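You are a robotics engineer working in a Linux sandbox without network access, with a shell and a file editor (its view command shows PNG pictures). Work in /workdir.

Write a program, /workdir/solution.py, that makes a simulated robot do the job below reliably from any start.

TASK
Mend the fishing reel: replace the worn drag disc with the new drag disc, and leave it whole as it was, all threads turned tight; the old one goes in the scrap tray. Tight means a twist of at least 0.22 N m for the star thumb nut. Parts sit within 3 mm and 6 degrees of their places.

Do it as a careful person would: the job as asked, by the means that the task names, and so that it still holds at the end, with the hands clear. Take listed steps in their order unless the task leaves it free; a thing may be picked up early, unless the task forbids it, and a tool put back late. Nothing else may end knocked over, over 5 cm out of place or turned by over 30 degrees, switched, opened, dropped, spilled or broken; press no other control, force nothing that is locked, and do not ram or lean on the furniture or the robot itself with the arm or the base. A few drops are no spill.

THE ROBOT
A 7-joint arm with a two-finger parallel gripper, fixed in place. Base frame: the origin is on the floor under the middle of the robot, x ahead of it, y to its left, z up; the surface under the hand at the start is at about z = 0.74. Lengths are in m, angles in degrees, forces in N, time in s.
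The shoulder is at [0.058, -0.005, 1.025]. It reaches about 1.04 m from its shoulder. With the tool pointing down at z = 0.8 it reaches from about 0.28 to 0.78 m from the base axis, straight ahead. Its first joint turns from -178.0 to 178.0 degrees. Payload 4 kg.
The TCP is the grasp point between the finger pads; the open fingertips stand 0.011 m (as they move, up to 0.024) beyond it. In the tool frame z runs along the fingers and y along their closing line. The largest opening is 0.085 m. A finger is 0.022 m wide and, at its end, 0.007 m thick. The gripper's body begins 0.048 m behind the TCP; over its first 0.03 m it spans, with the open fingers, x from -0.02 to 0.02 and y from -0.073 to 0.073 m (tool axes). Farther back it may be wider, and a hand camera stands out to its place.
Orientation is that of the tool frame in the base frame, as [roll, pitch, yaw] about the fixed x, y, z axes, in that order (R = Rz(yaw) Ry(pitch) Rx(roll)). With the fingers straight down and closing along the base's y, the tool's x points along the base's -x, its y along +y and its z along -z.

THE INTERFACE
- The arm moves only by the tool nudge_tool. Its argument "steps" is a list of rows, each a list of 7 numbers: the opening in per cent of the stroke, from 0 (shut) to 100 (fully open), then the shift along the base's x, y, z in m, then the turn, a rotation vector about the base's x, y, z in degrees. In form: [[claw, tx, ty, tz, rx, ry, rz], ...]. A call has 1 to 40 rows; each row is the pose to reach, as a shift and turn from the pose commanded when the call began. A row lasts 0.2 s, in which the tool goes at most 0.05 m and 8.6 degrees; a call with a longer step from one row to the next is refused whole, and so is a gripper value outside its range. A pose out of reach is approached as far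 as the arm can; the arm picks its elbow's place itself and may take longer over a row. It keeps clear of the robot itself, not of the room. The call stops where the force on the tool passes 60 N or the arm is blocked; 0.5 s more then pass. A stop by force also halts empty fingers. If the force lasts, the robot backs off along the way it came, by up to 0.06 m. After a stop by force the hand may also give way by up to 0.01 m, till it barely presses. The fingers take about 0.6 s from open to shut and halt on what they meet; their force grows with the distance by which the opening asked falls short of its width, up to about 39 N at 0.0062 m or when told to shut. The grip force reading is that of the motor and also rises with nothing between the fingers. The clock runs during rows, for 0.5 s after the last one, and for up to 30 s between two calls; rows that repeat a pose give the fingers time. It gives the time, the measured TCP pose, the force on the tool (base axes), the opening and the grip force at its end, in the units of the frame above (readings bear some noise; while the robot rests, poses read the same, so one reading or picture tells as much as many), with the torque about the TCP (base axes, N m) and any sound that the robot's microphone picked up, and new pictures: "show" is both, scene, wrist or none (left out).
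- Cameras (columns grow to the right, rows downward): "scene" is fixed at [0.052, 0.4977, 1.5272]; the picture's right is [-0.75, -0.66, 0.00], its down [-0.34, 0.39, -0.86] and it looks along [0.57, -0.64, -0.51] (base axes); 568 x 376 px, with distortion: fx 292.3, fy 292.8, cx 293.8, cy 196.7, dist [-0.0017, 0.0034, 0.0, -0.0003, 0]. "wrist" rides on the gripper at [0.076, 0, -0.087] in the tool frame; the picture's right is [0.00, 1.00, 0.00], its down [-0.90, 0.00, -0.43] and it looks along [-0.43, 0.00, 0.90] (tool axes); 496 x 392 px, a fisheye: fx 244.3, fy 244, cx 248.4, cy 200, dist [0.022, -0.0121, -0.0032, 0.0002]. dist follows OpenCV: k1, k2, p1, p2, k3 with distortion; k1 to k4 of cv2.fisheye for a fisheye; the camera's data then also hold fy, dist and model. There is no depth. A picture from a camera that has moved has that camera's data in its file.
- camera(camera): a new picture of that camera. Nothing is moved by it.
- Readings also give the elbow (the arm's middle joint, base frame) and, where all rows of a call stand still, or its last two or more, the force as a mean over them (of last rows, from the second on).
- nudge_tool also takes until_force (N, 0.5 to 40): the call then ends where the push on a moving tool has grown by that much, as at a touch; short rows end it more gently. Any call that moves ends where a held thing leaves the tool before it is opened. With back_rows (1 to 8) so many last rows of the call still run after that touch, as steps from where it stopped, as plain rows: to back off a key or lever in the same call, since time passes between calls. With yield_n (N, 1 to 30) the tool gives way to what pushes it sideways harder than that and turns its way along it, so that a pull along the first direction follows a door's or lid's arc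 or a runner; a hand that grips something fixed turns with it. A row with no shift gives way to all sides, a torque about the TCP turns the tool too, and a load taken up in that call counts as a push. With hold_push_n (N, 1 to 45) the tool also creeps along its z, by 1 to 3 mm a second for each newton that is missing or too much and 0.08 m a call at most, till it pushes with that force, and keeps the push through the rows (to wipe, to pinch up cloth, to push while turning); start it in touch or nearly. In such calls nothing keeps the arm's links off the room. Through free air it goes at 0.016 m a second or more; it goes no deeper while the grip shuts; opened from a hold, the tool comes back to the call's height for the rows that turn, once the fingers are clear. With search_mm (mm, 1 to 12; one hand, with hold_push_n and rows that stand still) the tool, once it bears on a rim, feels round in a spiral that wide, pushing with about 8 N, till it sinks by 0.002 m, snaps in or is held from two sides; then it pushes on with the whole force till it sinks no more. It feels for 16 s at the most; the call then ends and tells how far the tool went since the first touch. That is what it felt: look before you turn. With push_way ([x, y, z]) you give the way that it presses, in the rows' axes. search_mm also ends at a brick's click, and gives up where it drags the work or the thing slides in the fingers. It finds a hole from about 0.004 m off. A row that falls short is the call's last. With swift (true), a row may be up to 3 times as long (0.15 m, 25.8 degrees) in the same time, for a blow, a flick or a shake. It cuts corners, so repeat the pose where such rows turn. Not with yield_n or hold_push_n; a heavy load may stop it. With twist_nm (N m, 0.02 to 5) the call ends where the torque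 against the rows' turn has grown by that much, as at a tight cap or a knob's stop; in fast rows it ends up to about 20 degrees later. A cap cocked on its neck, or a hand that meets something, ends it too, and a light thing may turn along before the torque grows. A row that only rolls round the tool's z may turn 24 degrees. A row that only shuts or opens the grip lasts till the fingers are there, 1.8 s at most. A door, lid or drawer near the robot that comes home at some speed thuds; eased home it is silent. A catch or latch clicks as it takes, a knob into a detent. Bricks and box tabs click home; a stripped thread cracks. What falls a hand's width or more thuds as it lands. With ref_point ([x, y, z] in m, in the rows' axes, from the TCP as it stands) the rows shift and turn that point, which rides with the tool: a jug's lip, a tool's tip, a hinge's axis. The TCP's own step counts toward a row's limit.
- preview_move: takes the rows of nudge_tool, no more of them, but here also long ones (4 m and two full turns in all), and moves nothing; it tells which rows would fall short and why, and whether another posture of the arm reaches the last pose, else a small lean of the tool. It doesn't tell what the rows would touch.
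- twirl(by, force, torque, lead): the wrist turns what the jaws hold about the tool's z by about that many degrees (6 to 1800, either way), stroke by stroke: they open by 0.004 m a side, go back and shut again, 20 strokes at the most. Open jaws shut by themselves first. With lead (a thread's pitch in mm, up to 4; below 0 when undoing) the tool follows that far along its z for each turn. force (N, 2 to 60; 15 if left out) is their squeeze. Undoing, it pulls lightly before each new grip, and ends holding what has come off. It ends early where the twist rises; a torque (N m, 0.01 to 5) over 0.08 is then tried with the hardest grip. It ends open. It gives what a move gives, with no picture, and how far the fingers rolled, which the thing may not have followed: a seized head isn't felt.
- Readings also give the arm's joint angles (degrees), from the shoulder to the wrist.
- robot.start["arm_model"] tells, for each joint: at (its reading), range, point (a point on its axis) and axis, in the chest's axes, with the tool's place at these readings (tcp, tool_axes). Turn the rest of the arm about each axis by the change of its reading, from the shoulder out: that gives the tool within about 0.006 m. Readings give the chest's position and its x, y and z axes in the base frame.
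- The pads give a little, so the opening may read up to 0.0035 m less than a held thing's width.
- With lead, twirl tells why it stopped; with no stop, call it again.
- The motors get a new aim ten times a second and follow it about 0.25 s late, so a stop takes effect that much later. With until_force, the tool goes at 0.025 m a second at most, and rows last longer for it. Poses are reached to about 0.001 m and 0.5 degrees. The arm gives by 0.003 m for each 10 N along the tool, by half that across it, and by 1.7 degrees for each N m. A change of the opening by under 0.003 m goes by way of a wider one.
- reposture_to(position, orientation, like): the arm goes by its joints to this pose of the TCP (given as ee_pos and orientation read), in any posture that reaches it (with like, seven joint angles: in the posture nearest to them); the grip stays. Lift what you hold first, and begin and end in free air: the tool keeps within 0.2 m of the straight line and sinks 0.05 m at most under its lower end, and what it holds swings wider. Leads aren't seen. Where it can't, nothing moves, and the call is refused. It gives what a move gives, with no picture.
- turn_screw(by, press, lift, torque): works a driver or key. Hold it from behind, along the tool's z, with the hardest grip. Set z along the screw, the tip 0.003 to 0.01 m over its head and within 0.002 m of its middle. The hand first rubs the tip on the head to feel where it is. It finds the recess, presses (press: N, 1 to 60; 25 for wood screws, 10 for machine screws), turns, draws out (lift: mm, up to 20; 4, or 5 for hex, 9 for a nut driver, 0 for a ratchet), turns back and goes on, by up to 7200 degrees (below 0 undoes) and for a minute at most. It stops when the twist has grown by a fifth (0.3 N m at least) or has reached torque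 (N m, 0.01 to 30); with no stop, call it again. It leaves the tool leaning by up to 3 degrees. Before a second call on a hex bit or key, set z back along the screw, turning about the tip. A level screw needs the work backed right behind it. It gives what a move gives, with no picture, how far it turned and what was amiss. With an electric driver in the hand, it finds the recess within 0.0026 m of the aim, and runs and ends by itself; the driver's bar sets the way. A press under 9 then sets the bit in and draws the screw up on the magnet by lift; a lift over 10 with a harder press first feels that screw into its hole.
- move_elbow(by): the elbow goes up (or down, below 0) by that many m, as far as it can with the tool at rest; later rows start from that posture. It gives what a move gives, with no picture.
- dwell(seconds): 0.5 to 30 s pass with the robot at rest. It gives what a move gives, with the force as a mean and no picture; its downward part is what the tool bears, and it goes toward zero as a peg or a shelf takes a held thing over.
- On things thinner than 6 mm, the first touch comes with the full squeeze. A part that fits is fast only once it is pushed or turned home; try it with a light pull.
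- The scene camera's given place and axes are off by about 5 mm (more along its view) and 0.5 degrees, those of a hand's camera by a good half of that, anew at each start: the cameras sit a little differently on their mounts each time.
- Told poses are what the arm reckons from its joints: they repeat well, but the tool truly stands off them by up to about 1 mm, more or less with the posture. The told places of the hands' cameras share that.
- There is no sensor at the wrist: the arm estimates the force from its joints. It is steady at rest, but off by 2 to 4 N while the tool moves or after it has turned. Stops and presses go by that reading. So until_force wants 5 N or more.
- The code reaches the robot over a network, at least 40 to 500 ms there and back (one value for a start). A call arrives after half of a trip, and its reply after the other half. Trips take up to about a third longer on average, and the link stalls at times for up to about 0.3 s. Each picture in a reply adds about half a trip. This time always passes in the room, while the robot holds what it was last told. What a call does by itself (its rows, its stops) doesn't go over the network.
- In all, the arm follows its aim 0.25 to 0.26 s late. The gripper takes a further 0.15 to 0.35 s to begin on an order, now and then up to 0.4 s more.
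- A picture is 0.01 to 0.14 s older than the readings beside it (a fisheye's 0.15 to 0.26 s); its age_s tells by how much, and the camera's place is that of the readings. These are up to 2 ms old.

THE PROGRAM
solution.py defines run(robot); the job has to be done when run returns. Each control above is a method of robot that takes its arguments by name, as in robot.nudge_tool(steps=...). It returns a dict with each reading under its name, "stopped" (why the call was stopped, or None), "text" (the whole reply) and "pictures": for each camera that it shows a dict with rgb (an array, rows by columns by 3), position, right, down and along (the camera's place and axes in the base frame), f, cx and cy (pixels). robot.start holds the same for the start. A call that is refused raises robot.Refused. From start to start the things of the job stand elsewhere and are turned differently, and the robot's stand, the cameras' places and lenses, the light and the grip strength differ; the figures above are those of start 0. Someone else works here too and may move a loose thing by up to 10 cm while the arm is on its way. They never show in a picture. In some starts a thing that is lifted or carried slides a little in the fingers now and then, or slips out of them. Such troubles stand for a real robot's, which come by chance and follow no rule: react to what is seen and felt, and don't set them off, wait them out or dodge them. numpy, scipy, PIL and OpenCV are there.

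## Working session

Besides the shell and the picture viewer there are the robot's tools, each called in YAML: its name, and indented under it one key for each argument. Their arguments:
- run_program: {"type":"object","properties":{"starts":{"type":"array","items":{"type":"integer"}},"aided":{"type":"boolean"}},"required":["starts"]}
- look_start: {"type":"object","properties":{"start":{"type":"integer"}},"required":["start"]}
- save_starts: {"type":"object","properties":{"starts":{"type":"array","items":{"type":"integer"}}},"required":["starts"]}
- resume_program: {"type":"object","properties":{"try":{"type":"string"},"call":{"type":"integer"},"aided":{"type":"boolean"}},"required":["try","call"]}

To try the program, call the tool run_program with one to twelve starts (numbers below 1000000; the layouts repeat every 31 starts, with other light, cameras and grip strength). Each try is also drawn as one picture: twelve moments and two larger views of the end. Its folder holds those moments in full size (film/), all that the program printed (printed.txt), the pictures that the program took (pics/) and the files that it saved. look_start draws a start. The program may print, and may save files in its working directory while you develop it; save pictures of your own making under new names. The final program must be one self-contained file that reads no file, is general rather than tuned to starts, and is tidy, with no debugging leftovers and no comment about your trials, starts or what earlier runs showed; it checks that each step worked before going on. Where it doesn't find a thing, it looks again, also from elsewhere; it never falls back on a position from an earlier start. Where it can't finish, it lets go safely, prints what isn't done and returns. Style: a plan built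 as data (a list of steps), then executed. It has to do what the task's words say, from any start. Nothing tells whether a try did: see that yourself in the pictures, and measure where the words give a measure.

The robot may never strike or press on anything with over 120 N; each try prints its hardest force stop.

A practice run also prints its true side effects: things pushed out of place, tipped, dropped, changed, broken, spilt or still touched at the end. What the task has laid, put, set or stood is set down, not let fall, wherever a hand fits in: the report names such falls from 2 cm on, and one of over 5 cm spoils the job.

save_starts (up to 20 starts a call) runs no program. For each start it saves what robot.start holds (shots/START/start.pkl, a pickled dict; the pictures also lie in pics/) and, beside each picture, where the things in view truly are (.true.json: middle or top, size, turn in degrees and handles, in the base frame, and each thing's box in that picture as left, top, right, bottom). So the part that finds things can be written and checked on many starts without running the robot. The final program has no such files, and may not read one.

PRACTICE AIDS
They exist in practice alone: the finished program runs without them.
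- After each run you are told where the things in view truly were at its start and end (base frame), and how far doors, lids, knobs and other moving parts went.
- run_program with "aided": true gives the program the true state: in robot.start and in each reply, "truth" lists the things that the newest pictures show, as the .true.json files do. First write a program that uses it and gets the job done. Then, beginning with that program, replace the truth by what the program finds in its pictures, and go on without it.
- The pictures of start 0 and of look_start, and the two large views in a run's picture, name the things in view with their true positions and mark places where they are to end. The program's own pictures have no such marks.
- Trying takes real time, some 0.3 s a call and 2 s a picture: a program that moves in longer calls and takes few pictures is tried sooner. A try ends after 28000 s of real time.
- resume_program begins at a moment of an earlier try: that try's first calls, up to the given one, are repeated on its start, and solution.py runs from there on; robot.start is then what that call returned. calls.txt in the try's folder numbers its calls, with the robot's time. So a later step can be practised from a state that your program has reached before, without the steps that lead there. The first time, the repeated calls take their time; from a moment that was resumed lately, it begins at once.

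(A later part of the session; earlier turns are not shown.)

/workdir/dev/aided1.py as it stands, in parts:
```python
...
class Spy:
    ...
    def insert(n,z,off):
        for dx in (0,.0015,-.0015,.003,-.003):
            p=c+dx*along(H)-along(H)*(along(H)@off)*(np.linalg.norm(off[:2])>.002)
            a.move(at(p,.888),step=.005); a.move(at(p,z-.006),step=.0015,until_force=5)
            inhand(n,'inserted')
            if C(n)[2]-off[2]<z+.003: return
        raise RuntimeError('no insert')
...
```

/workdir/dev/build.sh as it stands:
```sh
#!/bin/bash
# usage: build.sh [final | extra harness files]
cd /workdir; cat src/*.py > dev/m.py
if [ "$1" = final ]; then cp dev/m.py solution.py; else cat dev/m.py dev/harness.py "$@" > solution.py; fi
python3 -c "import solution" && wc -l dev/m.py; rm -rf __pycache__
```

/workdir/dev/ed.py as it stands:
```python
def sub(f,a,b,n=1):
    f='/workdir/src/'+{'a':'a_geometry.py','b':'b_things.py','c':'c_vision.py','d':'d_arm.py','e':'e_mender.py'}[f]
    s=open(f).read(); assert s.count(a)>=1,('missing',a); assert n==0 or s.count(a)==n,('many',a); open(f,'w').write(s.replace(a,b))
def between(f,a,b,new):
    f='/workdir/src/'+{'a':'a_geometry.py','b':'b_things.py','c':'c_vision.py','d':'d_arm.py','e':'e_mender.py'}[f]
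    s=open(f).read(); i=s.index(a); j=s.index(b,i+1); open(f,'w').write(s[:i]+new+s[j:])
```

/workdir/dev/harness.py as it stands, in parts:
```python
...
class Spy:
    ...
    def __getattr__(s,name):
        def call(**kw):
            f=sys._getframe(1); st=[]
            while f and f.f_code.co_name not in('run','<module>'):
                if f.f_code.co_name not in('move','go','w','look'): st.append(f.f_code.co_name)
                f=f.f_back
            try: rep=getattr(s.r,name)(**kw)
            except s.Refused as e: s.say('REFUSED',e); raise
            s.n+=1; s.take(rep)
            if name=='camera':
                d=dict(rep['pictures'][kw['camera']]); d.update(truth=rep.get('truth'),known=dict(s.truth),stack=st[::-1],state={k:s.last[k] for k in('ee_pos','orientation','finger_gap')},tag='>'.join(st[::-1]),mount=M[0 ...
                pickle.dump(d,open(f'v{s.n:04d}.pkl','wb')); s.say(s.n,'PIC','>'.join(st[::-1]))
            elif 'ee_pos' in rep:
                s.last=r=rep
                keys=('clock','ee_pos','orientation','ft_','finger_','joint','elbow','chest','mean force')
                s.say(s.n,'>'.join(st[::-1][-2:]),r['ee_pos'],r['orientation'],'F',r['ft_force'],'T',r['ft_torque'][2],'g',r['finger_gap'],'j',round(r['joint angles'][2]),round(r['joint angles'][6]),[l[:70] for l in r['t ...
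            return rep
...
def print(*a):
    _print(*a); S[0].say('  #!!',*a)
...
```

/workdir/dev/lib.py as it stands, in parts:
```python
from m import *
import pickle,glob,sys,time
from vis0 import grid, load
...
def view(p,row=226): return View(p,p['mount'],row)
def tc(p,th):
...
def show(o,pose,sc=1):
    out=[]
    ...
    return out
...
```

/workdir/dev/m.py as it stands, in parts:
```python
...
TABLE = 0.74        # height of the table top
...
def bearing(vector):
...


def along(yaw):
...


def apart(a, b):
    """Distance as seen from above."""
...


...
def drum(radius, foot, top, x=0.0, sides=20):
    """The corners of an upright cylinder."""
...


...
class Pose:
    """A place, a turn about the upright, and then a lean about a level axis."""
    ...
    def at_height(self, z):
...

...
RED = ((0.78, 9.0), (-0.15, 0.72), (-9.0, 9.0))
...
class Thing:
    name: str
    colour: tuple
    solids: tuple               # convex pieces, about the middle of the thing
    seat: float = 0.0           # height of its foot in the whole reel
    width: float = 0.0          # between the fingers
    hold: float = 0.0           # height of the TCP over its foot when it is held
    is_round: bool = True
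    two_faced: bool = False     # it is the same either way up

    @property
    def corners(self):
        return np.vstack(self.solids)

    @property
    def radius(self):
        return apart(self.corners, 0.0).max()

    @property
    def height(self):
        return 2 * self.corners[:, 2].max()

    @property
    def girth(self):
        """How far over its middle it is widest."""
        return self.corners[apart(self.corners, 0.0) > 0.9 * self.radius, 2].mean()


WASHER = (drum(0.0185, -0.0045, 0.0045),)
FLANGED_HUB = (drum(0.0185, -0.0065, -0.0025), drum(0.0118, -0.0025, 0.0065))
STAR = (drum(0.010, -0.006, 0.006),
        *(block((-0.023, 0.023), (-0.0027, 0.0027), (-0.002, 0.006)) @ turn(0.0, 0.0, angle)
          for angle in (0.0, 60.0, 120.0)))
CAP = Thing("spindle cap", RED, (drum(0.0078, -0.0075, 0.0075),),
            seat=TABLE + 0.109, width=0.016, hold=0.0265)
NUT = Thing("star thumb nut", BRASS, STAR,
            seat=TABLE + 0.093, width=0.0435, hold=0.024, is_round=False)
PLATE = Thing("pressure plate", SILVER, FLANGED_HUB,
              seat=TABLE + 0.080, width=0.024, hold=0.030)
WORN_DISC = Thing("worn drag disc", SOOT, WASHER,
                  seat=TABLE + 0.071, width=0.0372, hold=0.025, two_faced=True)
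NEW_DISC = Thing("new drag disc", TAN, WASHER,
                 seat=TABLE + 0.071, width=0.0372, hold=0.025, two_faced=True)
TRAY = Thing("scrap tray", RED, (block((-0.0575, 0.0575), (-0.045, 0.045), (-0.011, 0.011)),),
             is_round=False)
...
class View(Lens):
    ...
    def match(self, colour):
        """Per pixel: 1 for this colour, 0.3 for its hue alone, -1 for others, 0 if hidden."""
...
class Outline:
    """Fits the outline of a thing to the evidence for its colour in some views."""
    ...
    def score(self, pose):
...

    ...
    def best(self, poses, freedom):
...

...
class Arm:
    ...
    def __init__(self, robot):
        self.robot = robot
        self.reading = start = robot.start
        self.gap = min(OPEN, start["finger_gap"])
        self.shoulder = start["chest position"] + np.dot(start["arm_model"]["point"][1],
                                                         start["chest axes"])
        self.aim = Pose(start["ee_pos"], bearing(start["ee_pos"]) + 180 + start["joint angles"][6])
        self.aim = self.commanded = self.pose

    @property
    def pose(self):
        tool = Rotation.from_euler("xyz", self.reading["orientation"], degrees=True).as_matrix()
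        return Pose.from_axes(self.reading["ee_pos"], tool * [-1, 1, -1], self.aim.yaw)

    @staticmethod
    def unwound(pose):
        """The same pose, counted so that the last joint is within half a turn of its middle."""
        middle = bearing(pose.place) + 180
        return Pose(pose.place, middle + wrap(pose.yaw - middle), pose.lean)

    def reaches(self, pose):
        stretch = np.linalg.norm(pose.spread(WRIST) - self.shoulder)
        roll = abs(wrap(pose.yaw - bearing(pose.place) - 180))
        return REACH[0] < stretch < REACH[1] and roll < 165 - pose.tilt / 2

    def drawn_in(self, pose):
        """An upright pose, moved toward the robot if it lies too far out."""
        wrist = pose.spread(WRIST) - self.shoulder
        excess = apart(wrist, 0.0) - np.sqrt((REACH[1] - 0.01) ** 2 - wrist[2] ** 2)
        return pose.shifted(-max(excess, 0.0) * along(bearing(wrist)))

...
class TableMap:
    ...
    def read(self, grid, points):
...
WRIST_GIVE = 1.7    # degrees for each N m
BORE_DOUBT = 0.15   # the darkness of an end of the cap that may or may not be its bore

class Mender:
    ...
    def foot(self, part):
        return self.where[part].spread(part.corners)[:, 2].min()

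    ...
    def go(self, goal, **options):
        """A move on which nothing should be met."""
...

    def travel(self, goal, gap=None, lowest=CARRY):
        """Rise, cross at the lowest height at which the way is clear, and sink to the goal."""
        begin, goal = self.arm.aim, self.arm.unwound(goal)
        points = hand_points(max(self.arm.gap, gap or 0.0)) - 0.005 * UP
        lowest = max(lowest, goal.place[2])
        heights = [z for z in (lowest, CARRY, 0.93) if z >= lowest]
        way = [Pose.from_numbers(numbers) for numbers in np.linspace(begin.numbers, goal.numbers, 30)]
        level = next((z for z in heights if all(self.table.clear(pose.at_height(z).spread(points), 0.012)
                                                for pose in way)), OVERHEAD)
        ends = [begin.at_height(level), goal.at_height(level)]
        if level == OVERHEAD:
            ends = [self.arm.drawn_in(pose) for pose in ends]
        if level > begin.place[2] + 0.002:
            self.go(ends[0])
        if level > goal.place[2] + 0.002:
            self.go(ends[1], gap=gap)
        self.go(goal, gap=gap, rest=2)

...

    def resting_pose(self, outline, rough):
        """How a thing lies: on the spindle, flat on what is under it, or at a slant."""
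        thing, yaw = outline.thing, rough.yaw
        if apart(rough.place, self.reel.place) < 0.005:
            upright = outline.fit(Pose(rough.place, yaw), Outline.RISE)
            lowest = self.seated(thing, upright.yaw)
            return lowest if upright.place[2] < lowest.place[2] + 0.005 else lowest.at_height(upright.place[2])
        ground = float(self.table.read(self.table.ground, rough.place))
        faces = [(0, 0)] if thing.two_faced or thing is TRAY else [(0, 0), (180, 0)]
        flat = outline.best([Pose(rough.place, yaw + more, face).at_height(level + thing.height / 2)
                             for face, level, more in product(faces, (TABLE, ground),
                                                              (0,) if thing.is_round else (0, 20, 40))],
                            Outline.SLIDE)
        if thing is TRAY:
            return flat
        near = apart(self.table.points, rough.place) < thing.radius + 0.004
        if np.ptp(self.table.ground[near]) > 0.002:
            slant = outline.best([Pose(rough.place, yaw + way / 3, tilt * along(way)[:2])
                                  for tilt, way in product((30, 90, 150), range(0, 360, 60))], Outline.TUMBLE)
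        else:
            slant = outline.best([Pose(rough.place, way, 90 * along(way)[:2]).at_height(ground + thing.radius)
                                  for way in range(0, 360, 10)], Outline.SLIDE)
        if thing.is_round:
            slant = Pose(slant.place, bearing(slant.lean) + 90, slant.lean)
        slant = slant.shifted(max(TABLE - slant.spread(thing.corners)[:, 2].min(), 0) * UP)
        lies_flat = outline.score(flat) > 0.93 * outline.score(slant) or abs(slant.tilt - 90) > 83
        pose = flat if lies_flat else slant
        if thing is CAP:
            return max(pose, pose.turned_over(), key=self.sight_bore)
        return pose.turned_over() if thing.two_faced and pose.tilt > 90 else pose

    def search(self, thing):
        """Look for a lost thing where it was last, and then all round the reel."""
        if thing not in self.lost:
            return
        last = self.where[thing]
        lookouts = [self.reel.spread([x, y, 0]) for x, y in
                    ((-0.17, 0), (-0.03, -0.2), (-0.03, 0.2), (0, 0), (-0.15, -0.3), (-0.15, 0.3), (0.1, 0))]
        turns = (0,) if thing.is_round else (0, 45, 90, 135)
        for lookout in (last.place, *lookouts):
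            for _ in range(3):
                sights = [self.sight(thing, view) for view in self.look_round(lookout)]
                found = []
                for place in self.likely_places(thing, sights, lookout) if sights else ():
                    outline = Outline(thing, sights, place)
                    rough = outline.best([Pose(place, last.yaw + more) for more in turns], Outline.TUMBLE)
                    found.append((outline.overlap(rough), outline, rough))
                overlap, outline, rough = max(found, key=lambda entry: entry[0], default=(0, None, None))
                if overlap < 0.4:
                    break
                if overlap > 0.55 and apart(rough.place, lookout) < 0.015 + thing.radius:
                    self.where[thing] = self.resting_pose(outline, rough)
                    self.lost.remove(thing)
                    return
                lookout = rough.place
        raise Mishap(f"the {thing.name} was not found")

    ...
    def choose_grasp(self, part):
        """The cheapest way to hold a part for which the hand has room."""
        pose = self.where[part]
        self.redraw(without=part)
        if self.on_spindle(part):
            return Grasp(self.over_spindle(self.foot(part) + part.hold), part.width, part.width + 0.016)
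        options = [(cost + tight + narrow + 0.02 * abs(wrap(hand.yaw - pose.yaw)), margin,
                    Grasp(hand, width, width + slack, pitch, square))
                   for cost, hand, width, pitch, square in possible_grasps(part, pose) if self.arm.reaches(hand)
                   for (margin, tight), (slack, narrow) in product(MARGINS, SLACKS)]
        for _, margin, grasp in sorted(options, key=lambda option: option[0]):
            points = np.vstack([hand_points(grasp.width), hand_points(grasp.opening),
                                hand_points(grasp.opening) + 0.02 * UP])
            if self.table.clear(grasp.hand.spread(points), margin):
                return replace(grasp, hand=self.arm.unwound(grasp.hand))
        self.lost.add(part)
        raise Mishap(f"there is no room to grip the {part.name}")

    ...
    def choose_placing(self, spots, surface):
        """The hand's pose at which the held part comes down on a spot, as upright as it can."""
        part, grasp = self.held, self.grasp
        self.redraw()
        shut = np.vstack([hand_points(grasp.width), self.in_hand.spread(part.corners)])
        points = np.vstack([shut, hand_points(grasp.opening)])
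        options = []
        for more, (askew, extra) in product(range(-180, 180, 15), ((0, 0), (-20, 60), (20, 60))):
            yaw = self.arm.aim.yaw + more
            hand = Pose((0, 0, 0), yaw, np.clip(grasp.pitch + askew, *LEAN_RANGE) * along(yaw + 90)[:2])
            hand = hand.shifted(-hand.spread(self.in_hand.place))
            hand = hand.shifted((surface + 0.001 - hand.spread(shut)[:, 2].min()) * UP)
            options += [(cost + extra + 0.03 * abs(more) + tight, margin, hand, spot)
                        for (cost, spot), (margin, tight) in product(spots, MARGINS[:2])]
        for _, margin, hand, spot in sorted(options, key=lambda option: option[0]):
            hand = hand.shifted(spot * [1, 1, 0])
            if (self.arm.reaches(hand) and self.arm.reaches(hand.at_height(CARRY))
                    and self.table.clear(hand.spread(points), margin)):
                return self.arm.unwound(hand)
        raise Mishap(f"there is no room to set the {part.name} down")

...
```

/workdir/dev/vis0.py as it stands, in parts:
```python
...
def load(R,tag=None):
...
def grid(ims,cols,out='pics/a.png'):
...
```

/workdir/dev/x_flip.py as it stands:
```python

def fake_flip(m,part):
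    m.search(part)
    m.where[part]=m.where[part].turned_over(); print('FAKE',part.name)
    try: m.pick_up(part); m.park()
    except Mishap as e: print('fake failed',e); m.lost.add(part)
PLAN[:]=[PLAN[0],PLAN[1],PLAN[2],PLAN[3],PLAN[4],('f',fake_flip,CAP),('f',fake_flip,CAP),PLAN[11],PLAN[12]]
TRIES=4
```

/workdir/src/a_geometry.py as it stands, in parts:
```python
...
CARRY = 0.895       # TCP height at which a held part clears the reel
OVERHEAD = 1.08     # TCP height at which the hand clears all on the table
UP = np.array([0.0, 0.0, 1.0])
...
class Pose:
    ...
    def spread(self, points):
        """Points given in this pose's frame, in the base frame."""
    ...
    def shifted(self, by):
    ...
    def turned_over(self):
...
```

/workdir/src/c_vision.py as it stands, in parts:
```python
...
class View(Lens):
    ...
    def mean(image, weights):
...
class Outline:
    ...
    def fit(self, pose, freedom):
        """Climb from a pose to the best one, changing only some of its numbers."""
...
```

```bash
cd /workdir; for r in 7 13 14 4; do echo == $r; grep "  #\|best" runs/019_start$r/log.txt | sed -n '/grasp/,$p' | cut -c1-170 | head -34; done
```

```text
== 7
  # grasp spindle cap [628.96 374.74 875.5  224.97   0.     0.  ] pitch 0.0 True 0.016
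  # closed spindle cap pulled [-0.21  0.13  0.3 ] 0.016
  # confirm d=0.9 spindle cap at [516.12 279.75 747.5 ] tilt 0 err [-0.88 -0.25  0.  ] true tilt 0 dyaw 30
  #!! FAKE spindle cap
  # grasp spindle cap [505.9  269.52 761.28 225.03  49.52 -49.47] pitch -110 False 0.016
  # closed spindle cap pulled [ 0.2  -0.2   0.32] 0.016
     best 3752 [498.5 299.  747.5] [0. 0.]
     best 3498 [498.38 299.   747.8 ] [-77.94  45.  ]
  # bore 0.15 [-0. -0. -1.]
  # bore 2.75 [-0. -0.  1.]
  # found spindle cap at [498.5 299.  747.5] tilt 180 err [-0.5  0.  -0. ] true tilt 180 dyaw 8
  #!! FAKE spindle cap
  # grasp spindle cap [498.5  299.   766.5  195.03  -0.    -0.  ] pitch 0.0 True 0.016
  # confirm d=0.5 spindle cap at [498.13 299.37 747.5 ] tilt 0 err [-0.87  0.37 -0.  ] true tilt 180 dyaw 8
  # grasp spindle cap [498.13 299.37 766.5  195.03   0.     0.  ] pitch 0.0 True 0.016
  # confirm d=1.0 spindle cap at [497.12 299.12 747.5 ] tilt 0 err [-1.88  0.12 -0.  ] true tilt 180 dyaw 8
  # closed spindle cap pulled [-0.49  0.    0.3 ] 0.0156
  # confirm d=1.1 spindle cap at [515.88 280.12 747.5 ] tilt 0 err [-1.12  0.12 -0.  ] true tilt 180 dyaw 8
  # grasp spindle cap [515.88 280.12 766.5  195.03   0.     0.  ] pitch 0.0 True 0.016
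  # confirm d=1.2 spindle cap at [517.  280.5 747.5] tilt 0 err [ 0.   0.5 -0. ] true tilt 180 dyaw 8
  # grasp spindle cap [517.   280.5  766.5  195.03   0.     0.  ] pitch 0.0 True 0.016
  # confirm d=1.6 spindle cap at [515.62 279.75 747.5 ] tilt 0 err [-1.38 -0.25 -0.  ] true tilt 180 dyaw 8
  # closed spindle cap pulled [-0.25 -0.14  0.2 ] 0.0156
  # sighted [629.35 374.67 740.  ] 45.0 [ 0.35 -0.33] mount [ 1.03  0.85 -4.09  0.28 -0.03  0.06 -0.07]
  # confirm d=1.1 spindle cap at [516.25 279.25 747.5 ] tilt 0 err [-0.75 -0.75 -0.  ] true tilt 180 dyaw 9
  #!! Trouble in the step 'put the spindle cap back and press it home': the spindle cap did not go on the spindle
     best 3700 [517.   279.38 747.5 ] [0. 0.]
     best 3479 [517.  279.5 747.8] [90.  0.]
  # bore 0.15 [-0. -0. -1.]
  # bore 2.61 [-0. -0.  1.]
  # found spindle cap at [517.   279.38 747.5 ] tilt 180 err [ 0.   -0.62 -0.  ] true tilt 180 dyaw 9
  # grasp spindle cap [506.78 269.15 761.28 225.03  49.52 -49.47] pitch -110 False 0.016
  #!! Trouble in the step 'put the spindle cap back and press it home': the fingers missed the spindle cap
     best 3766 [489.  356.5 747.5] [180.   0.]
== 13
  # grasp spindle cap [561.08 -30.15 875.5  179.96   0.     0.  ] pitch 0.0 True 0.016
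  # closed spindle cap pulled [0.48 0.25 0.  ] 0.016
  # confirm d=0.8 spindle cap at [420.38 -28.25 747.5 ] tilt 0 err [ 0.38  0.75 -0.  ] true tilt 0 dyaw 30
  #!! FAKE spindle cap
  # grasp spindle cap [410.16 -38.48 761.28 225.04  49.54 -49.46] pitch -110 False 0.016
  # closed spindle cap pulled [-0.1  -0.31  0.09] 0.016
     best 4108 [425.88 -43.5  747.5 ] [0. 0.]
     best 4433 [426.   -43.62 747.8 ] [-88.63  15.63]
  # bore 0.81 [-0.17 -0.98 -0.  ]
  # bore -0.16 [ 0.17  0.98 -0.  ]
  # found spindle cap at [426.   -43.62 747.8 ] tilt 90 err [ 1.   -0.63 -0.2 ] true tilt 90 dyaw -29
  #!! FAKE spindle cap
  # grasp spindle cap [424.46 -52.37 765.69 260.    49.24  -8.68] pitch -40 False 0.016
  # closed spindle cap pulled [0.12 0.02 0.47] 0.016
     best 3799 [421.13 -28.5  747.5 ] [180.   0.]
     best 3568 [421.25 -28.5  747.8 ] [90.  0.]
  # bore 2.9 [-0.  0.  1.]
  # bore 0.15 [-0. -0. -1.]
  # found spindle cap at [421.13 -28.5  747.5 ] tilt 180 err [ 1.13  0.5  -0.  ] true tilt 180 dyaw 2
  # grasp spindle cap [421.62 -22.89 766.66 265.   -39.85   3.49] pitch 140 False 0.016
  # closed spindle cap pulled [ 0.1  -0.01  0.1 ] 0.0156
     best 3794 [425.75   9.5  747.5 ] [0. 0.]
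     best 3912 [425.75   9.5  747.8 ] [77.94 45.  ]
  # bore 0.15 [-0. -0. -1.]
  # bore 0.11 [-0. -0.  1.]
  # found spindle cap at [425.75   9.5  747.5 ] tilt 0 err [ 0.75  0.5  -2.  ] true tilt 135 dyaw -11
  # grasp spindle cap [425.75   9.5  766.5  220.     0.     0.  ] pitch 0.0 True 0.016
  # confirm d=0.8 spindle cap at [425.63  10.25 747.5 ] tilt 0 err [ 0.63  1.25 -2.  ] true tilt 135 dyaw -11
  # grasp spindle cap [425.63  10.25 766.5  220.     0.     0.  ] pitch 0.0 True 0.016
  # confirm d=1.0 spindle cap at [425.    9.5 747.5] tilt 0 err [ 0.   0.5 -2. ] true tilt 135 dyaw -11
  # closed spindle cap pulled [ 0.33  0.05 -0.1 ] 0.02
  # sighted [560.96 -30.02 740.  ] -0.0 [ 0.96 -0.02] mount [ 0.58  1.82 -0.14  0.23 -0.23  0.15 -0.02]
     best 3794 [439.25 -58.37 747.5 ] [0. 0.]
     best 3578 [439.38 -58.75 747.8 ] [-45.    77.94]
== 14
  # grasp spindle cap [559.1  374.79 875.5  225.02   0.     0.  ] pitch 0.0 True 0.016
  # closed spindle cap pulled [ 0.21 -0.65  0.  ] 0.0159
  # confirm d=0.7 spindle cap at [448.38 279.38 747.5 ] tilt 0 err [ 0.38 -0.63 -0.  ] true tilt 0 dyaw -30
  #!! FAKE spindle cap
  # grasp spindle cap [444.63 265.41 761.28 254.98  67.61 -18.14] pitch -110 False 0.016
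  # closed spindle cap pulled [-0.44  0.22  0.33] 0.0155
     best 4100 [457.13 271.25 747.5 ] [180.   0.]
     best 4329 [457.   271.25 747.8 ] [77.94 45.  ]
  # bore -0.09 [-0.  0.  1.]
  # bore 0.15 [-0. -0. -1.]
  # found spindle cap at [457.13 271.25 747.5 ] tilt 0 err [ 1.13 -0.75 -0.  ] true tilt 90 dyaw 30
  #!! FAKE spindle cap
  # grasp spindle cap [449.9  258.72 761.28 240.02  60.63 -34.98] pitch -110 False 0.016
  # closed spindle cap pulled [ 0.04 -0.25  0.17] 0.0192
     best 4076 [451.  289.  747.5] [0. 0.]
     best 4113 [450.75 289.25 747.8 ] [-68.94  57.85]
  # bore 0.15 [-0. -0. -1.]
  # bore -0.1 [-0. -0.  1.]
  # found spindle cap at [451.  289.  747.5] tilt 0 err [ 1.   0.  -0.5] true tilt 90 dyaw -15
  # grasp spindle cap [451.   289.   766.5  255.02   0.     0.  ] pitch 0.0 True 0.016
  # confirm d=0.5 spindle cap at [450.63 288.75 747.5 ] tilt 0 err [ 0.63 -0.25 -0.5 ] true tilt 90 dyaw -15
  # grasp spindle cap [450.63 288.75 766.5  255.02   0.     0.  ] pitch 0.0 True 0.016
  # confirm d=0.4 spindle cap at [450.63 288.38 747.5 ] tilt 0 err [ 0.63 -0.62 -0.5 ] true tilt 90 dyaw -15
  # closed spindle cap pulled [-0.6  -0.29  0.6 ] 0.02
  # sighted [559.02 374.58 740.  ] 45.0 [ 1.02 -0.42] mount [-0.16  1.57 -3.09  0.12 -0.03 -0.01 -0.02]
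  # confirm d=0.3 spindle cap at [448.25 280.   747.5 ] tilt 0 err [ 0.25  0.   -0.5 ] true tilt 90 dyaw -16
  #!! Trouble in the step 'put the spindle cap back and press it home': the spindle cap did not go on the spindle
     best 3853 [448.63 280.25 747.5 ] [180.   0.]
     best 4059 [448.63 280.12 747.8 ] [-30.78  84.57]
  # bore -0.09 [-0.  0.  1.]
  # bore 0.15 [-0. -0. -1.]
  # found spindle cap at [448.63 280.25 747.5 ] tilt 0 err [ 0.63  0.25 -0.5 ] true tilt 90 dyaw -16
  # grasp spindle cap [448.63 280.25 766.5  210.02   0.     0.  ] pitch 0.0 True 0.016
  # confirm d=0.3 spindle cap at [448.75 280.   747.5 ] tilt 0 err [ 0.75  0.   -0.5 ] true tilt 90 dyaw -16
== 4
  # grasp spindle cap [ 611.26 -179.92  875.5   180.07    0.      0.  ] pitch 0.0 True 0.016
  # closed spindle cap pulled [-0.64  0.18  0.2 ] 0.0159
  #!! Trouble in the step 'pull the spindle cap off and set it aside': the spindle cap slipped out of the fingers
     best 3667 [316.52 -74.86 747.5 ] [0. 0.]
     best 3773 [316.65 -75.11 747.8 ] [30.78 84.57]
  # bore 0.15 [-0. -0. -1.]
  # bore -0.05 [-0. -0.  1.]
  # found spindle cap at [316.52 -74.86 747.5 ] tilt 0 err [ 1.52  0.14 -0.5 ] true tilt 90 dyaw -22
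  #!! FAKE spindle cap
  # grasp spindle cap [321.96 -76.32 766.66 165.    10.35  38.64] pitch 140 False 0.016
  # closed spindle cap pulled [-0.26  0.23  0.66] 0.0159
     best 4292 [ 494.25 -135.12  747.5 ] [0. 0.]
     best 4595 [ 494.   -135.25  747.8 ] [-45.    77.94]
  # bore 0.15 [-0. -0. -1.]
  # bore -0.08 [-0. -0.  1.]
  # found spindle cap at [ 494.25 -135.12  747.5 ] tilt 0 err [ 2.25  0.88 -0.5 ] true tilt 86 dyaw -5
  #!! FAKE spindle cap
  # grasp spindle cap [ 489.37 -137.94  766.66   30.     20.    -34.64] pitch 140 False 0.016
  # closed spindle cap pulled [ 0.19  0.4  -0.37] 0.0157
     best 3802 [ 442.88 -193.75  747.5 ] [0. 0.]
     best 3979 [ 443.25 -193.5   747.8 ] [-68.94  57.85]
  # bore 0.15 [-0. -0. -1.]
  # bore -0.19 [-0. -0.  1.]
  # found spindle cap at [ 442.88 -193.75  747.5 ] tilt 0 err [ 0.88  0.25 -0.5 ] true tilt 86 dyaw 24
  # grasp spindle cap [ 442.88 -193.75  766.5   240.      0.      0.  ] pitch 0.0 True 0.016
  # confirm d=0.5 spindle cap at [ 443.25 -194.13  747.5 ] tilt 0 err [ 1.25 -0.13 -0.5 ] true tilt 86 dyaw 24
  # grasp spindle cap [ 443.25 -194.13  766.5   225.      0.      0.  ] pitch 0.0 True 0.016
  # confirm d=0.4 spindle cap at [ 443.13 -194.5   747.5 ] tilt 0 err [ 1.13 -0.5  -0.5 ] true tilt 86 dyaw 24
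  # closed spindle cap pulled [-0.12 -0.05  0.4 ] 0.0159
  # sighted [ 610.91 -180.03  740.  ] 0.1 [ 0.91 -0.03] mount [-2.16 -0.74  3.09  0.27 -0.19 -0.13 -0.  ]
  # confirm d=0.7 spindle cap at [ 470.62 -148.75  747.5 ] tilt 0 err [0.62 0.25 0.  ] true tilt 90 dyaw 29
  #!! Trouble in the step 'put the spindle cap back and press it home': the spindle cap did not go on the spindle
     best 4106 [ 470.25 -148.5   747.5 ] [0. 0.]
     best 4419 [ 470.37 -148.37  747.8 ] [15.63 88.63]
```

```bash
cd /workdir; cat > dev/t11.py <<'E'
from lib import *
import m
def triples(R):
    P=[p for p in load(R) if p['tag'].endswith('search>look_from')]
    return [P[i:i+3] for i in range(0,len(P),3)]
CAP2=replace(CAP,solids=(np.vstack([drum(0.008,-0.0075,0.0058),drum(0.0063,0.0075,0.0075)]),))
ims=[]
for R in sorted(glob.glob('runs/019_*')):
    for T in triples(R):
        c=tc(T[1],CAP); vs=[view(p) for p in T]
        if apart(vs[1].eye,c)>0.04 or c[2]>0.76: continue
        out=[R[-7:],T[1]['known'][CAP.name]['tilt']]
        for th in (CAP,CAP2):
            o=Outline(th,[(v,v.match(RED)) for v in vs],c)
            fl=o.best([Pose(c,0,f).at_height(TABLE+.0075) for f in((0,0),(180,0))],o.SLIDE)
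            sd=o.best([Pose(c,0,90*along(w)[:2]).at_height(TABLE+.008) for w in range(0,360,10)],o.SLIDE)
            ch=o.best([Pose(c,0,135*along(w)[:2]).at_height(TABLE+.0095) for w in range(0,360,15)],o.SLIDE)
            tu=o.best([Pose(c,0,t*along(w)[:2]) for t in(30,90,150) for w in range(0,360,60)],o.TUMBLE)
            s=o.score(fl)
            out+=['|',round(fl.tilt),'side %.3f'%(o.score(sd)/s),round(bearing(sd.lean)),'ch %.3f'%(o.score(ch)/s),'tum %.3f'%(o.score(tu)/s),round(tu.tilt),round(bearing(tu.lean))]
        print(*out)
        ims+=show(o,tu,.6)
grid(ims[:48],12)
E
python3 dev/t11.py; grep -n -B14 "missed" runs/019_start7/log.txt | cut -c1-200;  grep -n -B4 "out of reach)" runs/019_start7/log.txt | cut -c1-240
```

```text
start13 90 | 0 side 1.083 170 ch 0.997 tum 1.105 81 -13 | 180 side 1.073 170 ch 1.004 tum 1.086 99 169
start13 180 | 0 side 0.941 0 ch 0.899 tum 1.028 173 119 | 180 side 0.946 180 ch 0.915 tum 1.012 4 81
start13 135 | 0 side 1.035 30 ch 1.134 tum 1.142 133 19 | 180 side 1.016 30 ch 1.116 tum 1.118 137 20
start13 180 | 0 side 0.950 120 ch 0.899 tum 1.035 4 34 | 180 side 0.950 -60 ch 0.916 tum 1.018 4 63
start13 180 | 0 side 0.950 -60 ch 0.903 tum 1.042 4 0 | 180 side 0.953 -60 ch 0.919 tum 1.025 4 28
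start13 90 | 0 side 1.050 0 ch 0.959 tum 1.059 95 3 | 180 side 1.046 0 ch 0.979 tum 1.054 83 -179
start13 90 | 0 side 1.043 0 ch 1.000 tum 1.062 16 85 | 180 side 1.041 180 ch 1.001 tum 1.049 83 -180
start13 90 | 0 side 1.049 0 ch 0.952 tum 1.055 96 -1 | 180 side 1.042 180 ch 0.969 tum 1.052 86 179
start13 90 | 0 side 1.040 120 ch 0.931 tum 1.050 86 121 | 180 side 1.032 -60 ch 0.951 tum 1.038 85 119
start14 90 | 0 side 1.055 -150 ch 0.933 tum 1.065 97 -149 | 180 side 1.054 -150 ch 0.957 tum 1.060 96 -147
start14 90 | 0 side 1.014 -40 ch 0.910 tum 1.020 89 134 | 180 side 1.014 140 ch 0.932 tum 1.019 90 133
start14 90 | 0 side 1.056 -70 ch 0.927 tum 1.067 96 106 | 0 side 1.052 -70 ch 0.946 tum 1.059 84 -71
start14 90 | 0 side 1.070 -40 ch 0.945 tum 1.084 83 -45 | 180 side 1.063 -40 ch 0.967 tum 1.071 86 -43
start14 90 | 0 side 1.079 140 ch 0.962 tum 1.093 97 137 | 180 side 1.065 -40 ch 0.979 tum 1.079 84 -44
start14 90 | 0 side 1.042 -150 ch 0.929 tum 1.051 95 -153 | 180 side 1.037 -150 ch 0.949 tum 1.044 96 -153
start14 90 | 0 side 1.069 -50 ch 0.941 tum 1.085 97 135 | 180 side 1.062 130 ch 0.964 tum 1.072 95 132
start14 90 | 0 side 1.088 -40 ch 0.969 tum 1.103 83 -45 | 180 side 1.078 -50 ch 0.988 tum 1.089 86 -44
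start14 90 | 0 side 1.061 -170 ch 0.940 tum 1.064 87 8 | 180 side 1.055 -170 ch 0.960 tum 1.059 91 -172
_start4 90 | 0 side 1.030 70 ch 0.911 tum 1.034 86 66 | 180 side 1.031 -110 ch 0.936 tum 1.035 92 -110
_start4 86 | 0 side 1.041 -60 ch 0.965 tum 1.053 85 -56 | 180 side 1.039 -60 ch 0.983 tum 1.051 86 -56
_start4 86 | 0 side 1.073 -60 ch 0.989 tum 1.082 95 -58 | 180 side 1.058 -60 ch 0.993 tum 1.063 94 -56
_start4 86 | 0 side 1.054 -40 ch 0.985 tum 1.060 94 -38 | 180 side 1.045 140 ch 0.987 tum 1.052 84 140
_start4 90 | 0 side 1.080 -110 ch 0.995 tum 1.103 99 76 | 180 side 1.067 70 ch 1.002 tum 1.083 83 -105
_start4 90 | 0 side 1.039 40 ch 0.949 tum 1.046 85 -140 | 180 side 1.032 40 ch 0.965 tum 1.039 94 40
_start4 90 | 0 side 1.040 30 ch 0.930 tum 1.046 93 35 | 180 side 1.035 -150 ch 0.948 tum 1.041 87 -146
_start7 180 | 0 side 0.936 60 ch 0.905 tum 1.034 175 170 | 180 side 0.946 -120 ch 0.925 tum 1.019 175 172
_start7 180 | 0 side 0.943 0 ch 0.913 tum 1.045 6 139 | 180 side 0.949 180 ch 0.928 tum 1.026 6 139
_start7 180 | 0 side 0.946 0 ch 0.905 tum 1.052 175 -54 | 180 side 0.945 90 ch 0.924 tum 1.032 6 99
_start7 180 | 0 side 0.964 -120 ch 0.905 tum 1.044 10 -168 | 180 side 0.964 -120 ch 0.921 tum 1.025 8 -180
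_start7 90 | 0 side 1.070 0 ch 1.029 tum 1.083 98 -4 | 180 side 1.060 0 ch 1.027 tum 1.065 94 177
_start7 90 | 0 side 1.064 0 ch 0.980 tum 1.081 95 -4 | 180 side 1.052 0 ch 0.991 tum 1.063 94 -6
_start7 90 | 0 side 1.071 0 ch 0.988 tum 1.086 94 -2 | 180 side 1.059 0 ch 0.999 tum 1.071 93 -4
228-     best 3479 [517.  279.5 747.8] [90.  0.]
229-  # bore 0.15 [-0. -0. -1.]
230-169 look_from>travel [0.4633, 0.2257, 0.7926] [-179.8, 0.0, 44.9] F [1.0, 0.7, -0.9] T 0.04 g 0.085 j 12 27 
231-170 PIC press_cap>put_on>search>resting_pose>sight_bore>look_from
232-  # bore 2.61 [-0. -0.  1.]
233-  # found spindle cap at [517.   279.38 747.5 ] tilt 180 err [ 0.   -0.62 -0.  ] true tilt 180 dyaw 9
234-  # grasp spindle cap [506.78 269.15 761.28 225.03  49.52 -49.47] pitch -110 False 0.016
235-171 pick_up>travel [0.4633, 0.226, 0.8954] [-179.9, 0.0, 44.9] F [0.0, -0.6, -0.5] T -0.07 g 0.085 j 15 24 
236-172 pick_up>travel [0.4941, 0.2556, 0.895] [-179.7, -70.0, 44.8] F [-1.3, 3.2, 2.4] T -0.38 g 0.0316 j -76 88 
237-173 put_on>pick_up [0.4935, 0.2563, 0.7674] [-179.8, -70.1, 44.9] F [-1.5, 3.2, 3.6] T -0.13 g 0.0316 j -59 93 
238-174 put_on>pick_up [0.507, 0.2687, 0.7613] [-179.8, -70.0, 45.0] F [3.3, 0.6, -0.5] T 0.09 g 0.0316 j -60 92 
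239-175 pick_up>close_on [0.5068, 0.2687, 0.7612] [-179.9, -70.0, 45.1] F [2.6, 0.7, -2.0] T -0.02 g 0.0 j -60 92 
240-176 close_on>release [0.5068, 0.2687, 0.7612] [-179.9, -70.0, 45.1] F [2.5, 0.5, -2.5] T 0.0 g 0.032 j -60 92 
241-177 close_on>release [0.4932, 0.2557, 0.7685] [-179.9, -70.0, 45.0] F [1.9, 1.8, -0.6] T -0.25 g 0.032 j -59 93 
242:  #!! Trouble in the step 'put the spindle cap back and press it home': the fingers missed the spindle cap
363-  # found spindle cap at [511.75 315.25 747.5 ] tilt 0 err [-0.25  0.25 -0.  ] true tilt 90 dyaw 18
364-  # grasp spindle cap [511.75 315.25 766.5  314.97   0.     0.  ] pitch 0.0 True 0.016
365-267 pick_up>travel [0.5003, 0.3906, 0.8951] [179.9, 0.1, -81.2] F [-1.3, 0.5, 1.2] T -0.15 g 0.085 j -46 35 
366-268 pick_up>travel [0.5472, 0.2988, 0.8943] [-179.9, -0.2, 71.3] F [-2.1, 0.3, 0.5] T 0.11 g 0.032 j -111 175 ['out of reach, approached as far as the arm can: row 21 (row 21: joint ']
367:  #!! Trouble in the step 'put the spindle cap back and press it home': the arm did not arrive (out of reach)
```

```bash
cd /workdir/dev; cat > /tmp/e1.py <<'E'
import sys; sys.path.insert(0,'/workdir/dev')
from ed import *
sub('b','''CAP = Thing("spindle cap", RED, (drum(0.0078, -0.0075, 0.0075),),''','''THIMBLE = (np.vstack([drum(0.008, -0.0075, 0.0058), drum(0.0063, 0.0058, 0.0075)]),)
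CAP = Thing("spindle cap", RED, THIMBLE,''')
between('e','    def resting_pose(','    def search(','''    def resting_pose(self, outline, rough):
        """How a thing lies: on the spindle, on one of its faces, or propped up at a slant."""
        thing, place, yaw = outline.thing, rough.place, rough.yaw
        if apart(place, self.reel.place) < 0.005:
            upright = outline.fit(Pose(place, yaw), Outline.RISE)
            seated = self.seated(thing, upright.yaw)
            sits_high = upright.place[2] > seated.place[2] + 0.005
            return seated.at_height(upright.place[2]) if sits_high else seated

        yaws = [yaw + more for more in ((0,) if thing.is_round else (0, 20, 40))]
        leans = [tilt * along(way)[:2] for tilt in thing.rests
                 for way in (range(0, 360, 10) if tilt % 180 else (0,))]
        levels = {TABLE, round(float(self.table.read(self.table.ground, place)), 4)}
        pose = outline.best([thing.resting(Pose(place, *angles), level)
                             for *angles, level in product(yaws, leans, levels)], Outline.SLIDE)
        near = apart(self.table.points, place) < thing.radius + 0.004
        if thing is not TRAY and np.ptp(self.table.ground[near]) > 0.002:
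            slant = outline.best([Pose(place, yaw + way / 3, tilt * along(way)[:2]) for tilt, way
                                  in product((30, 90, 150), range(0, 360, 60))], Outline.TUMBLE)
            if 0.93 * outline.score(slant) > outline.score(pose) and abs(slant.tilt - 90) < 83:
                pose = thing.resting(slant, max(TABLE, thing.foot(slant)))
        if thing.is_round and pose.tilt:
            pose = Pose(pose.place, bearing(pose.lean) + 90, pose.lean)
        if thing is CAP:
            return max(pose, pose.turned_over(), key=self.sight_bore)
        return pose.turned_over() if 180 not in thing.rests and pose.tilt > 90 else pose

''')
sub('b','''    two_faced: bool = False     # it is the same either way up
''','')
sub('b','''    seat: float = 0.0 ''','''    rests: tuple = (0,)         # the tilts, as far as they differ, at which it can lie
    seat: float = 0.0 ''')
sub('b','''0.9 * self.radius, 2].mean()
''','''0.9 * self.radius, 2].mean()

    def foot(self, pose):
        return pose.spread(self.corners)[:, 2].min()

    def resting(self, pose, level):
        """This pose, raised or lowered till the thing's lowest point is at a level."""
        return pose.shifted((level - self.foot(pose)) * UP)
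''')
sub('b','RED, THIMBLE,','RED, THIMBLE, rests=(0, 90, 135, 180),')
sub('b','BRASS, STAR,','BRASS, STAR, rests=(0, 90, 180),')
sub('b','SILVER, FLANGED_HUB,','SILVER, FLANGED_HUB, rests=(0, 127, 180),')
sub('b','SOOT, WASHER,','SOOT, WASHER, rests=(0, 90),')
sub('b','TAN, WASHER,','TAN, WASHER, rests=(0, 90),')
sub('b',', two_faced=True','',2)
sub('e','return self.where[part].spread(part.corners)[:, 2].min()','return part.foot(self.where[part])')
sub('e','BORE_DOUBT = 0.15 ','BORE_DOUBT = 0.40 ')
sub('d','''        self.reading = start = robot.start
        self.gap''','''        start = robot.start
        self.gap''')
sub('d','''        self.aim = Pose(start["ee_pos"], bearing(start["ee_pos"]) + 180 + start["joint angles"][6])
        self.aim = self.commanded = self.pose
''','''        self.reading = self.aim = self.commanded = None
        self.begin_at(start)

    def begin_at(self, reading):
        self.reading = reading
        self.aim = Pose(reading["ee_pos"], self.yaw_by_joint)
        self.aim = self.commanded = self.pose

    @property
    def yaw_by_joint(self):
        """The yaw that the last joint gives an upright hand in the arm's usual posture."""
        return bearing(self.reading["ee_pos"]) + 180 + self.reading["joint angles"][6]
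''')
sub('e','''    def travel(self, goal, gap=None, lowest=CARRY):
        """Rise, cross at the lowest height at which the way is clear, and sink to the goal."""
''','''    def untwist(self):
        """Leaning the hand can flip the wrist. Put that right, high over the table."""
        start = self.robot.start
        self.go(self.arm.drawn_in(self.arm.aim.at_height(OVERHEAD)))
        swing = bearing(start["ee_pos"]) - bearing(self.arm.aim.place)
        self.go(Pose(start["ee_pos"], self.arm.aim.yaw + swing))
        self.arm.begin_at(self.robot.reposture_to(
            position=start["ee_pos"], orientation=start["orientation"], like=start["joint angles"]))

    def travel(self, goal, gap=None, lowest=CARRY):
        """Rise, cross at the lowest height at which the way is clear, and sink to the goal."""
        if self.arm.aim.tilt < 2 and abs(self.arm.aim.yaw - self.arm.yaw_by_joint) > 90:
            self.untwist()
''')
sub('d','''    def drawn_in(''','''    @staticmethod
    def strain(pose):
        """The cost of fingers that point outward, which brings the hand in line with the forearm."""
        return 100 * max(0.0, -pose.axes[:, 2] @ along(bearing(pose.place)))

    def drawn_in(''')
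sub('e','options = [(cost + tight + narrow + 0.02','options = [(cost + tight + narrow + self.arm.strain(hand) + 0.02')
sub('e','''            options += [(cost + extra + 0.03 * abs(more) + tight, margin, hand, spot)''','''            extra += 0.03 * abs(more) + self.arm.strain(hand.shifted(self.reel.place))
            options += [(cost + extra + tight, margin, hand, spot)''')
E
python3 /tmp/e1.py
sed -i "s/'j',round(r\['joint angles'\]\[2\]),round(r\['joint angles'\]\[6\])/'j',*[round(a) for a in r['joint angles']]/" harness.py
cd ..; dev/build.sh dev/x_flip.py; python3 - <<'E'
import pickle
for s in range(0,31):
    d=pickle.load(open(f'shots/{s}/start.pkl','rb')); print(s,d['ee_pos'],d['orientation'],d['joint angles'],type(d['ee_pos']))
print(d['arm_model']['range'])
E
```

```text
1267 dev/m.py
0 [0.3711, -0.2711, 1.1373] [-179.9, 0.0, 180.0] [-25.2, 13.6, 21.9, 74.8, -5.0, 92.5, -133.7] <class 'list'>
1 [0.2952, 0.3359, 1.1269] [180.0, -0.1, 180.0] [55.4, 13.2, 0.9, 76.5, -0.3, 90.4, 125.5] <class 'list'>
2 [0.1019, 0.3622, 1.106] [-180.0, 0.0, -179.9] [81.8, 7.1, -1.6, 87.8, 0.2, 85.1, 96.6] <class 'list'>
3 [0.2836, 0.2473, 1.1355] [-180.0, 0.0, 180.0] [46.7, 2.6, -0.9, 87.4, 0.0, 90.0, 132.3] <class 'list'>
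4 [0.4236, 0.1805, 1.09] [180.0, 0.2, -180.0] [-4.9, 17.3, -43.0, 82.7, 11.8, 84.4, 142.1] <class 'list'>
5 [0.2935, 0.2356, 1.1153] [180.0, 0.0, -180.0] [44.0, 2.5, -1.1, 91.3, 0.1, 86.3, 134.9] <class 'list'>
6 [0.5282, 0.1288, 1.0777] [179.9, 0.0, 180.0] [-13.6, 33.0, -54.6, 68.6, 26.3, 90.6, 144.3] <class 'list'>
7 [0.4024, 0.1344, 1.0561] [-180.0, 0.0, -180.0] [-24.5, 16.3, -59.0, 93.9, 14.2, 77.9, 143.4] <class 'list'>
8 [0.3069, 0.2171, 1.1174] [-180.0, 0.0, 180.0] [36.3, 2.2, -5.0, 91.2, 0.2, 86.6, 138.7] <class 'list'>
9 [0.4188, 0.1895, 1.1211] [180.0, 0.0, -179.8] [4.5, 15.1, -31.7, 77.5, 7.8, 89.6, 144.8] <class 'list'>
10 [0.3623, -0.3521, 1.0576] [-179.9, 0.0, 179.9] [-35.9, 21.7, 20.5, 78.3, -7.5, 81.3, -123.9] <class 'list'>
11 [0.2009, 0.4133, 1.0589] [-180.0, 0.0, 180.0] [70.6, 17.7, -0.6, 82.8, 0.2, 79.5, 108.9] <class 'list'>
12 [0.4351, -0.3243, 1.0512] [-180.0, -0.1, 180.0] [-26.8, 26.7, 23.7, 72.3, -10.4, 83.2, -130.5] <class 'list'>
13 [0.3508, -0.2979, 1.1031] [-180.0, -0.1, 179.8] [-30.0, 14.3, 21.3, 80.1, -5.0, 86.6, -129.2] <class 'list'>
14 [0.4559, 0.0599, 1.0437] [180.0, 0.0, 180.0] [-40.6, 39.2, -88.5, 90.1, 39.2, 89.0, 131.7] <class 'list'>
15 [0.4568, -0.0507, 1.0693] [-179.9, 0.0, -179.9] [-55.7, 42.1, -95.1, 86.3, 42.3, 96.2, 144.4] <class 'list'>
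16 [0.257, 0.2744, 1.1267] [-180.0, 0.0, 180.0] [51.4, 3.3, -2.9, 88.3, 0.1, 88.4, 125.7] <class 'list'>
17 [0.4048, 0.1426, 1.0948] [180.0, 0.0, 180.0] [-21.5, 15.2, -57.0, 87.1, 12.8, 84.6, 144.2] <class 'list'>
18 [0.4474, 0.0723, 1.065] [-179.9, 0.0, 179.8] [-39.3, 31.8, -81.9, 88.1, 31.6, 87.4, 137.0] <class 'list'>
19 [0.4718, 0.2621, 1.093] [180.0, 0.0, -180.0] [23.2, 25.4, -15.7, 66.2, 6.7, 89.2, 142.5] <class 'list'>
20 [0.2994, 0.3485, 1.0532] [-180.0, -0.1, 180.0] [55.4, 16.0, 0.1, 86.3, -0.1, 77.8, 124.8] <class 'list'>
21 [0.2946, 0.3532, 1.0988] [179.9, 0.0, -180.0] [58.6, 15.1, 3.3, 79.1, -0.9, 85.8, 124.7] <class 'list'>
22 [0.204, 0.412, 1.0868] [179.9, 0.0, -180.0] [77.3, 16.9, 9.6, 78.9, -2.8, 84.3, 112.1] <class 'list'>
23 [0.0966, 0.3639, 1.1177] [180.0, 0.0, -180.0] [82.8, 7.1, -1.5, 85.7, 0.2, 87.3, 95.7] <class 'list'>
24 [0.4571, 0.0511, 1.1221] [-180.0, 0.1, 180.0] [133.6, -30.5, 91.9, 80.8, 30.8, 96.8, 142.7] <class 'list'>
25 [0.4434, 0.1222, 1.0501] [180.0, 0.0, 180.0] [-26.8, 25.8, -66.6, 89.0, 23.8, 81.0, 138.5] <class 'list'>
26 [0.1903, 0.3245, 1.1461] [-180.0, 0.0, -180.0] [67.8, 4.9, -0.1, 83.0, 0.0, 92.2, 112.1] <class 'list'>
27 [0.4182, 0.1904, 1.1071] [179.9, 0.0, -180.0] [9.5, 14.2, -24.4, 80.1, 5.8, 86.8, 146.4] <class 'list'>
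28 [0.4372, -0.0213, 1.0552] [-179.8, 0.1, -179.8] [56.2, 32.7, 96.4, 95.6, -32.4, 88.5, -137.6] <class 'list'>
29 [0.3731, 0.0497, 1.1463] [-180.0, 0.0, 180.0] [-58.0, 26.6, -102.7, 86.2, 26.2, 99.0, 138.3] <class 'list'>
30 [0.2799, 0.2512, 1.125] [180.0, 0.0, -179.8] [47.7, 2.7, -0.8, 89.3, 0.0, 88.0, 131.6] <class 'list'>
[[-175.0, 175.0], [-126.0, 126.0], [-175.0, 175.0], [2.0, 145.0], [-175.0, 175.0], [-117.0, 117.0], [-175.0, 175.0]]
```

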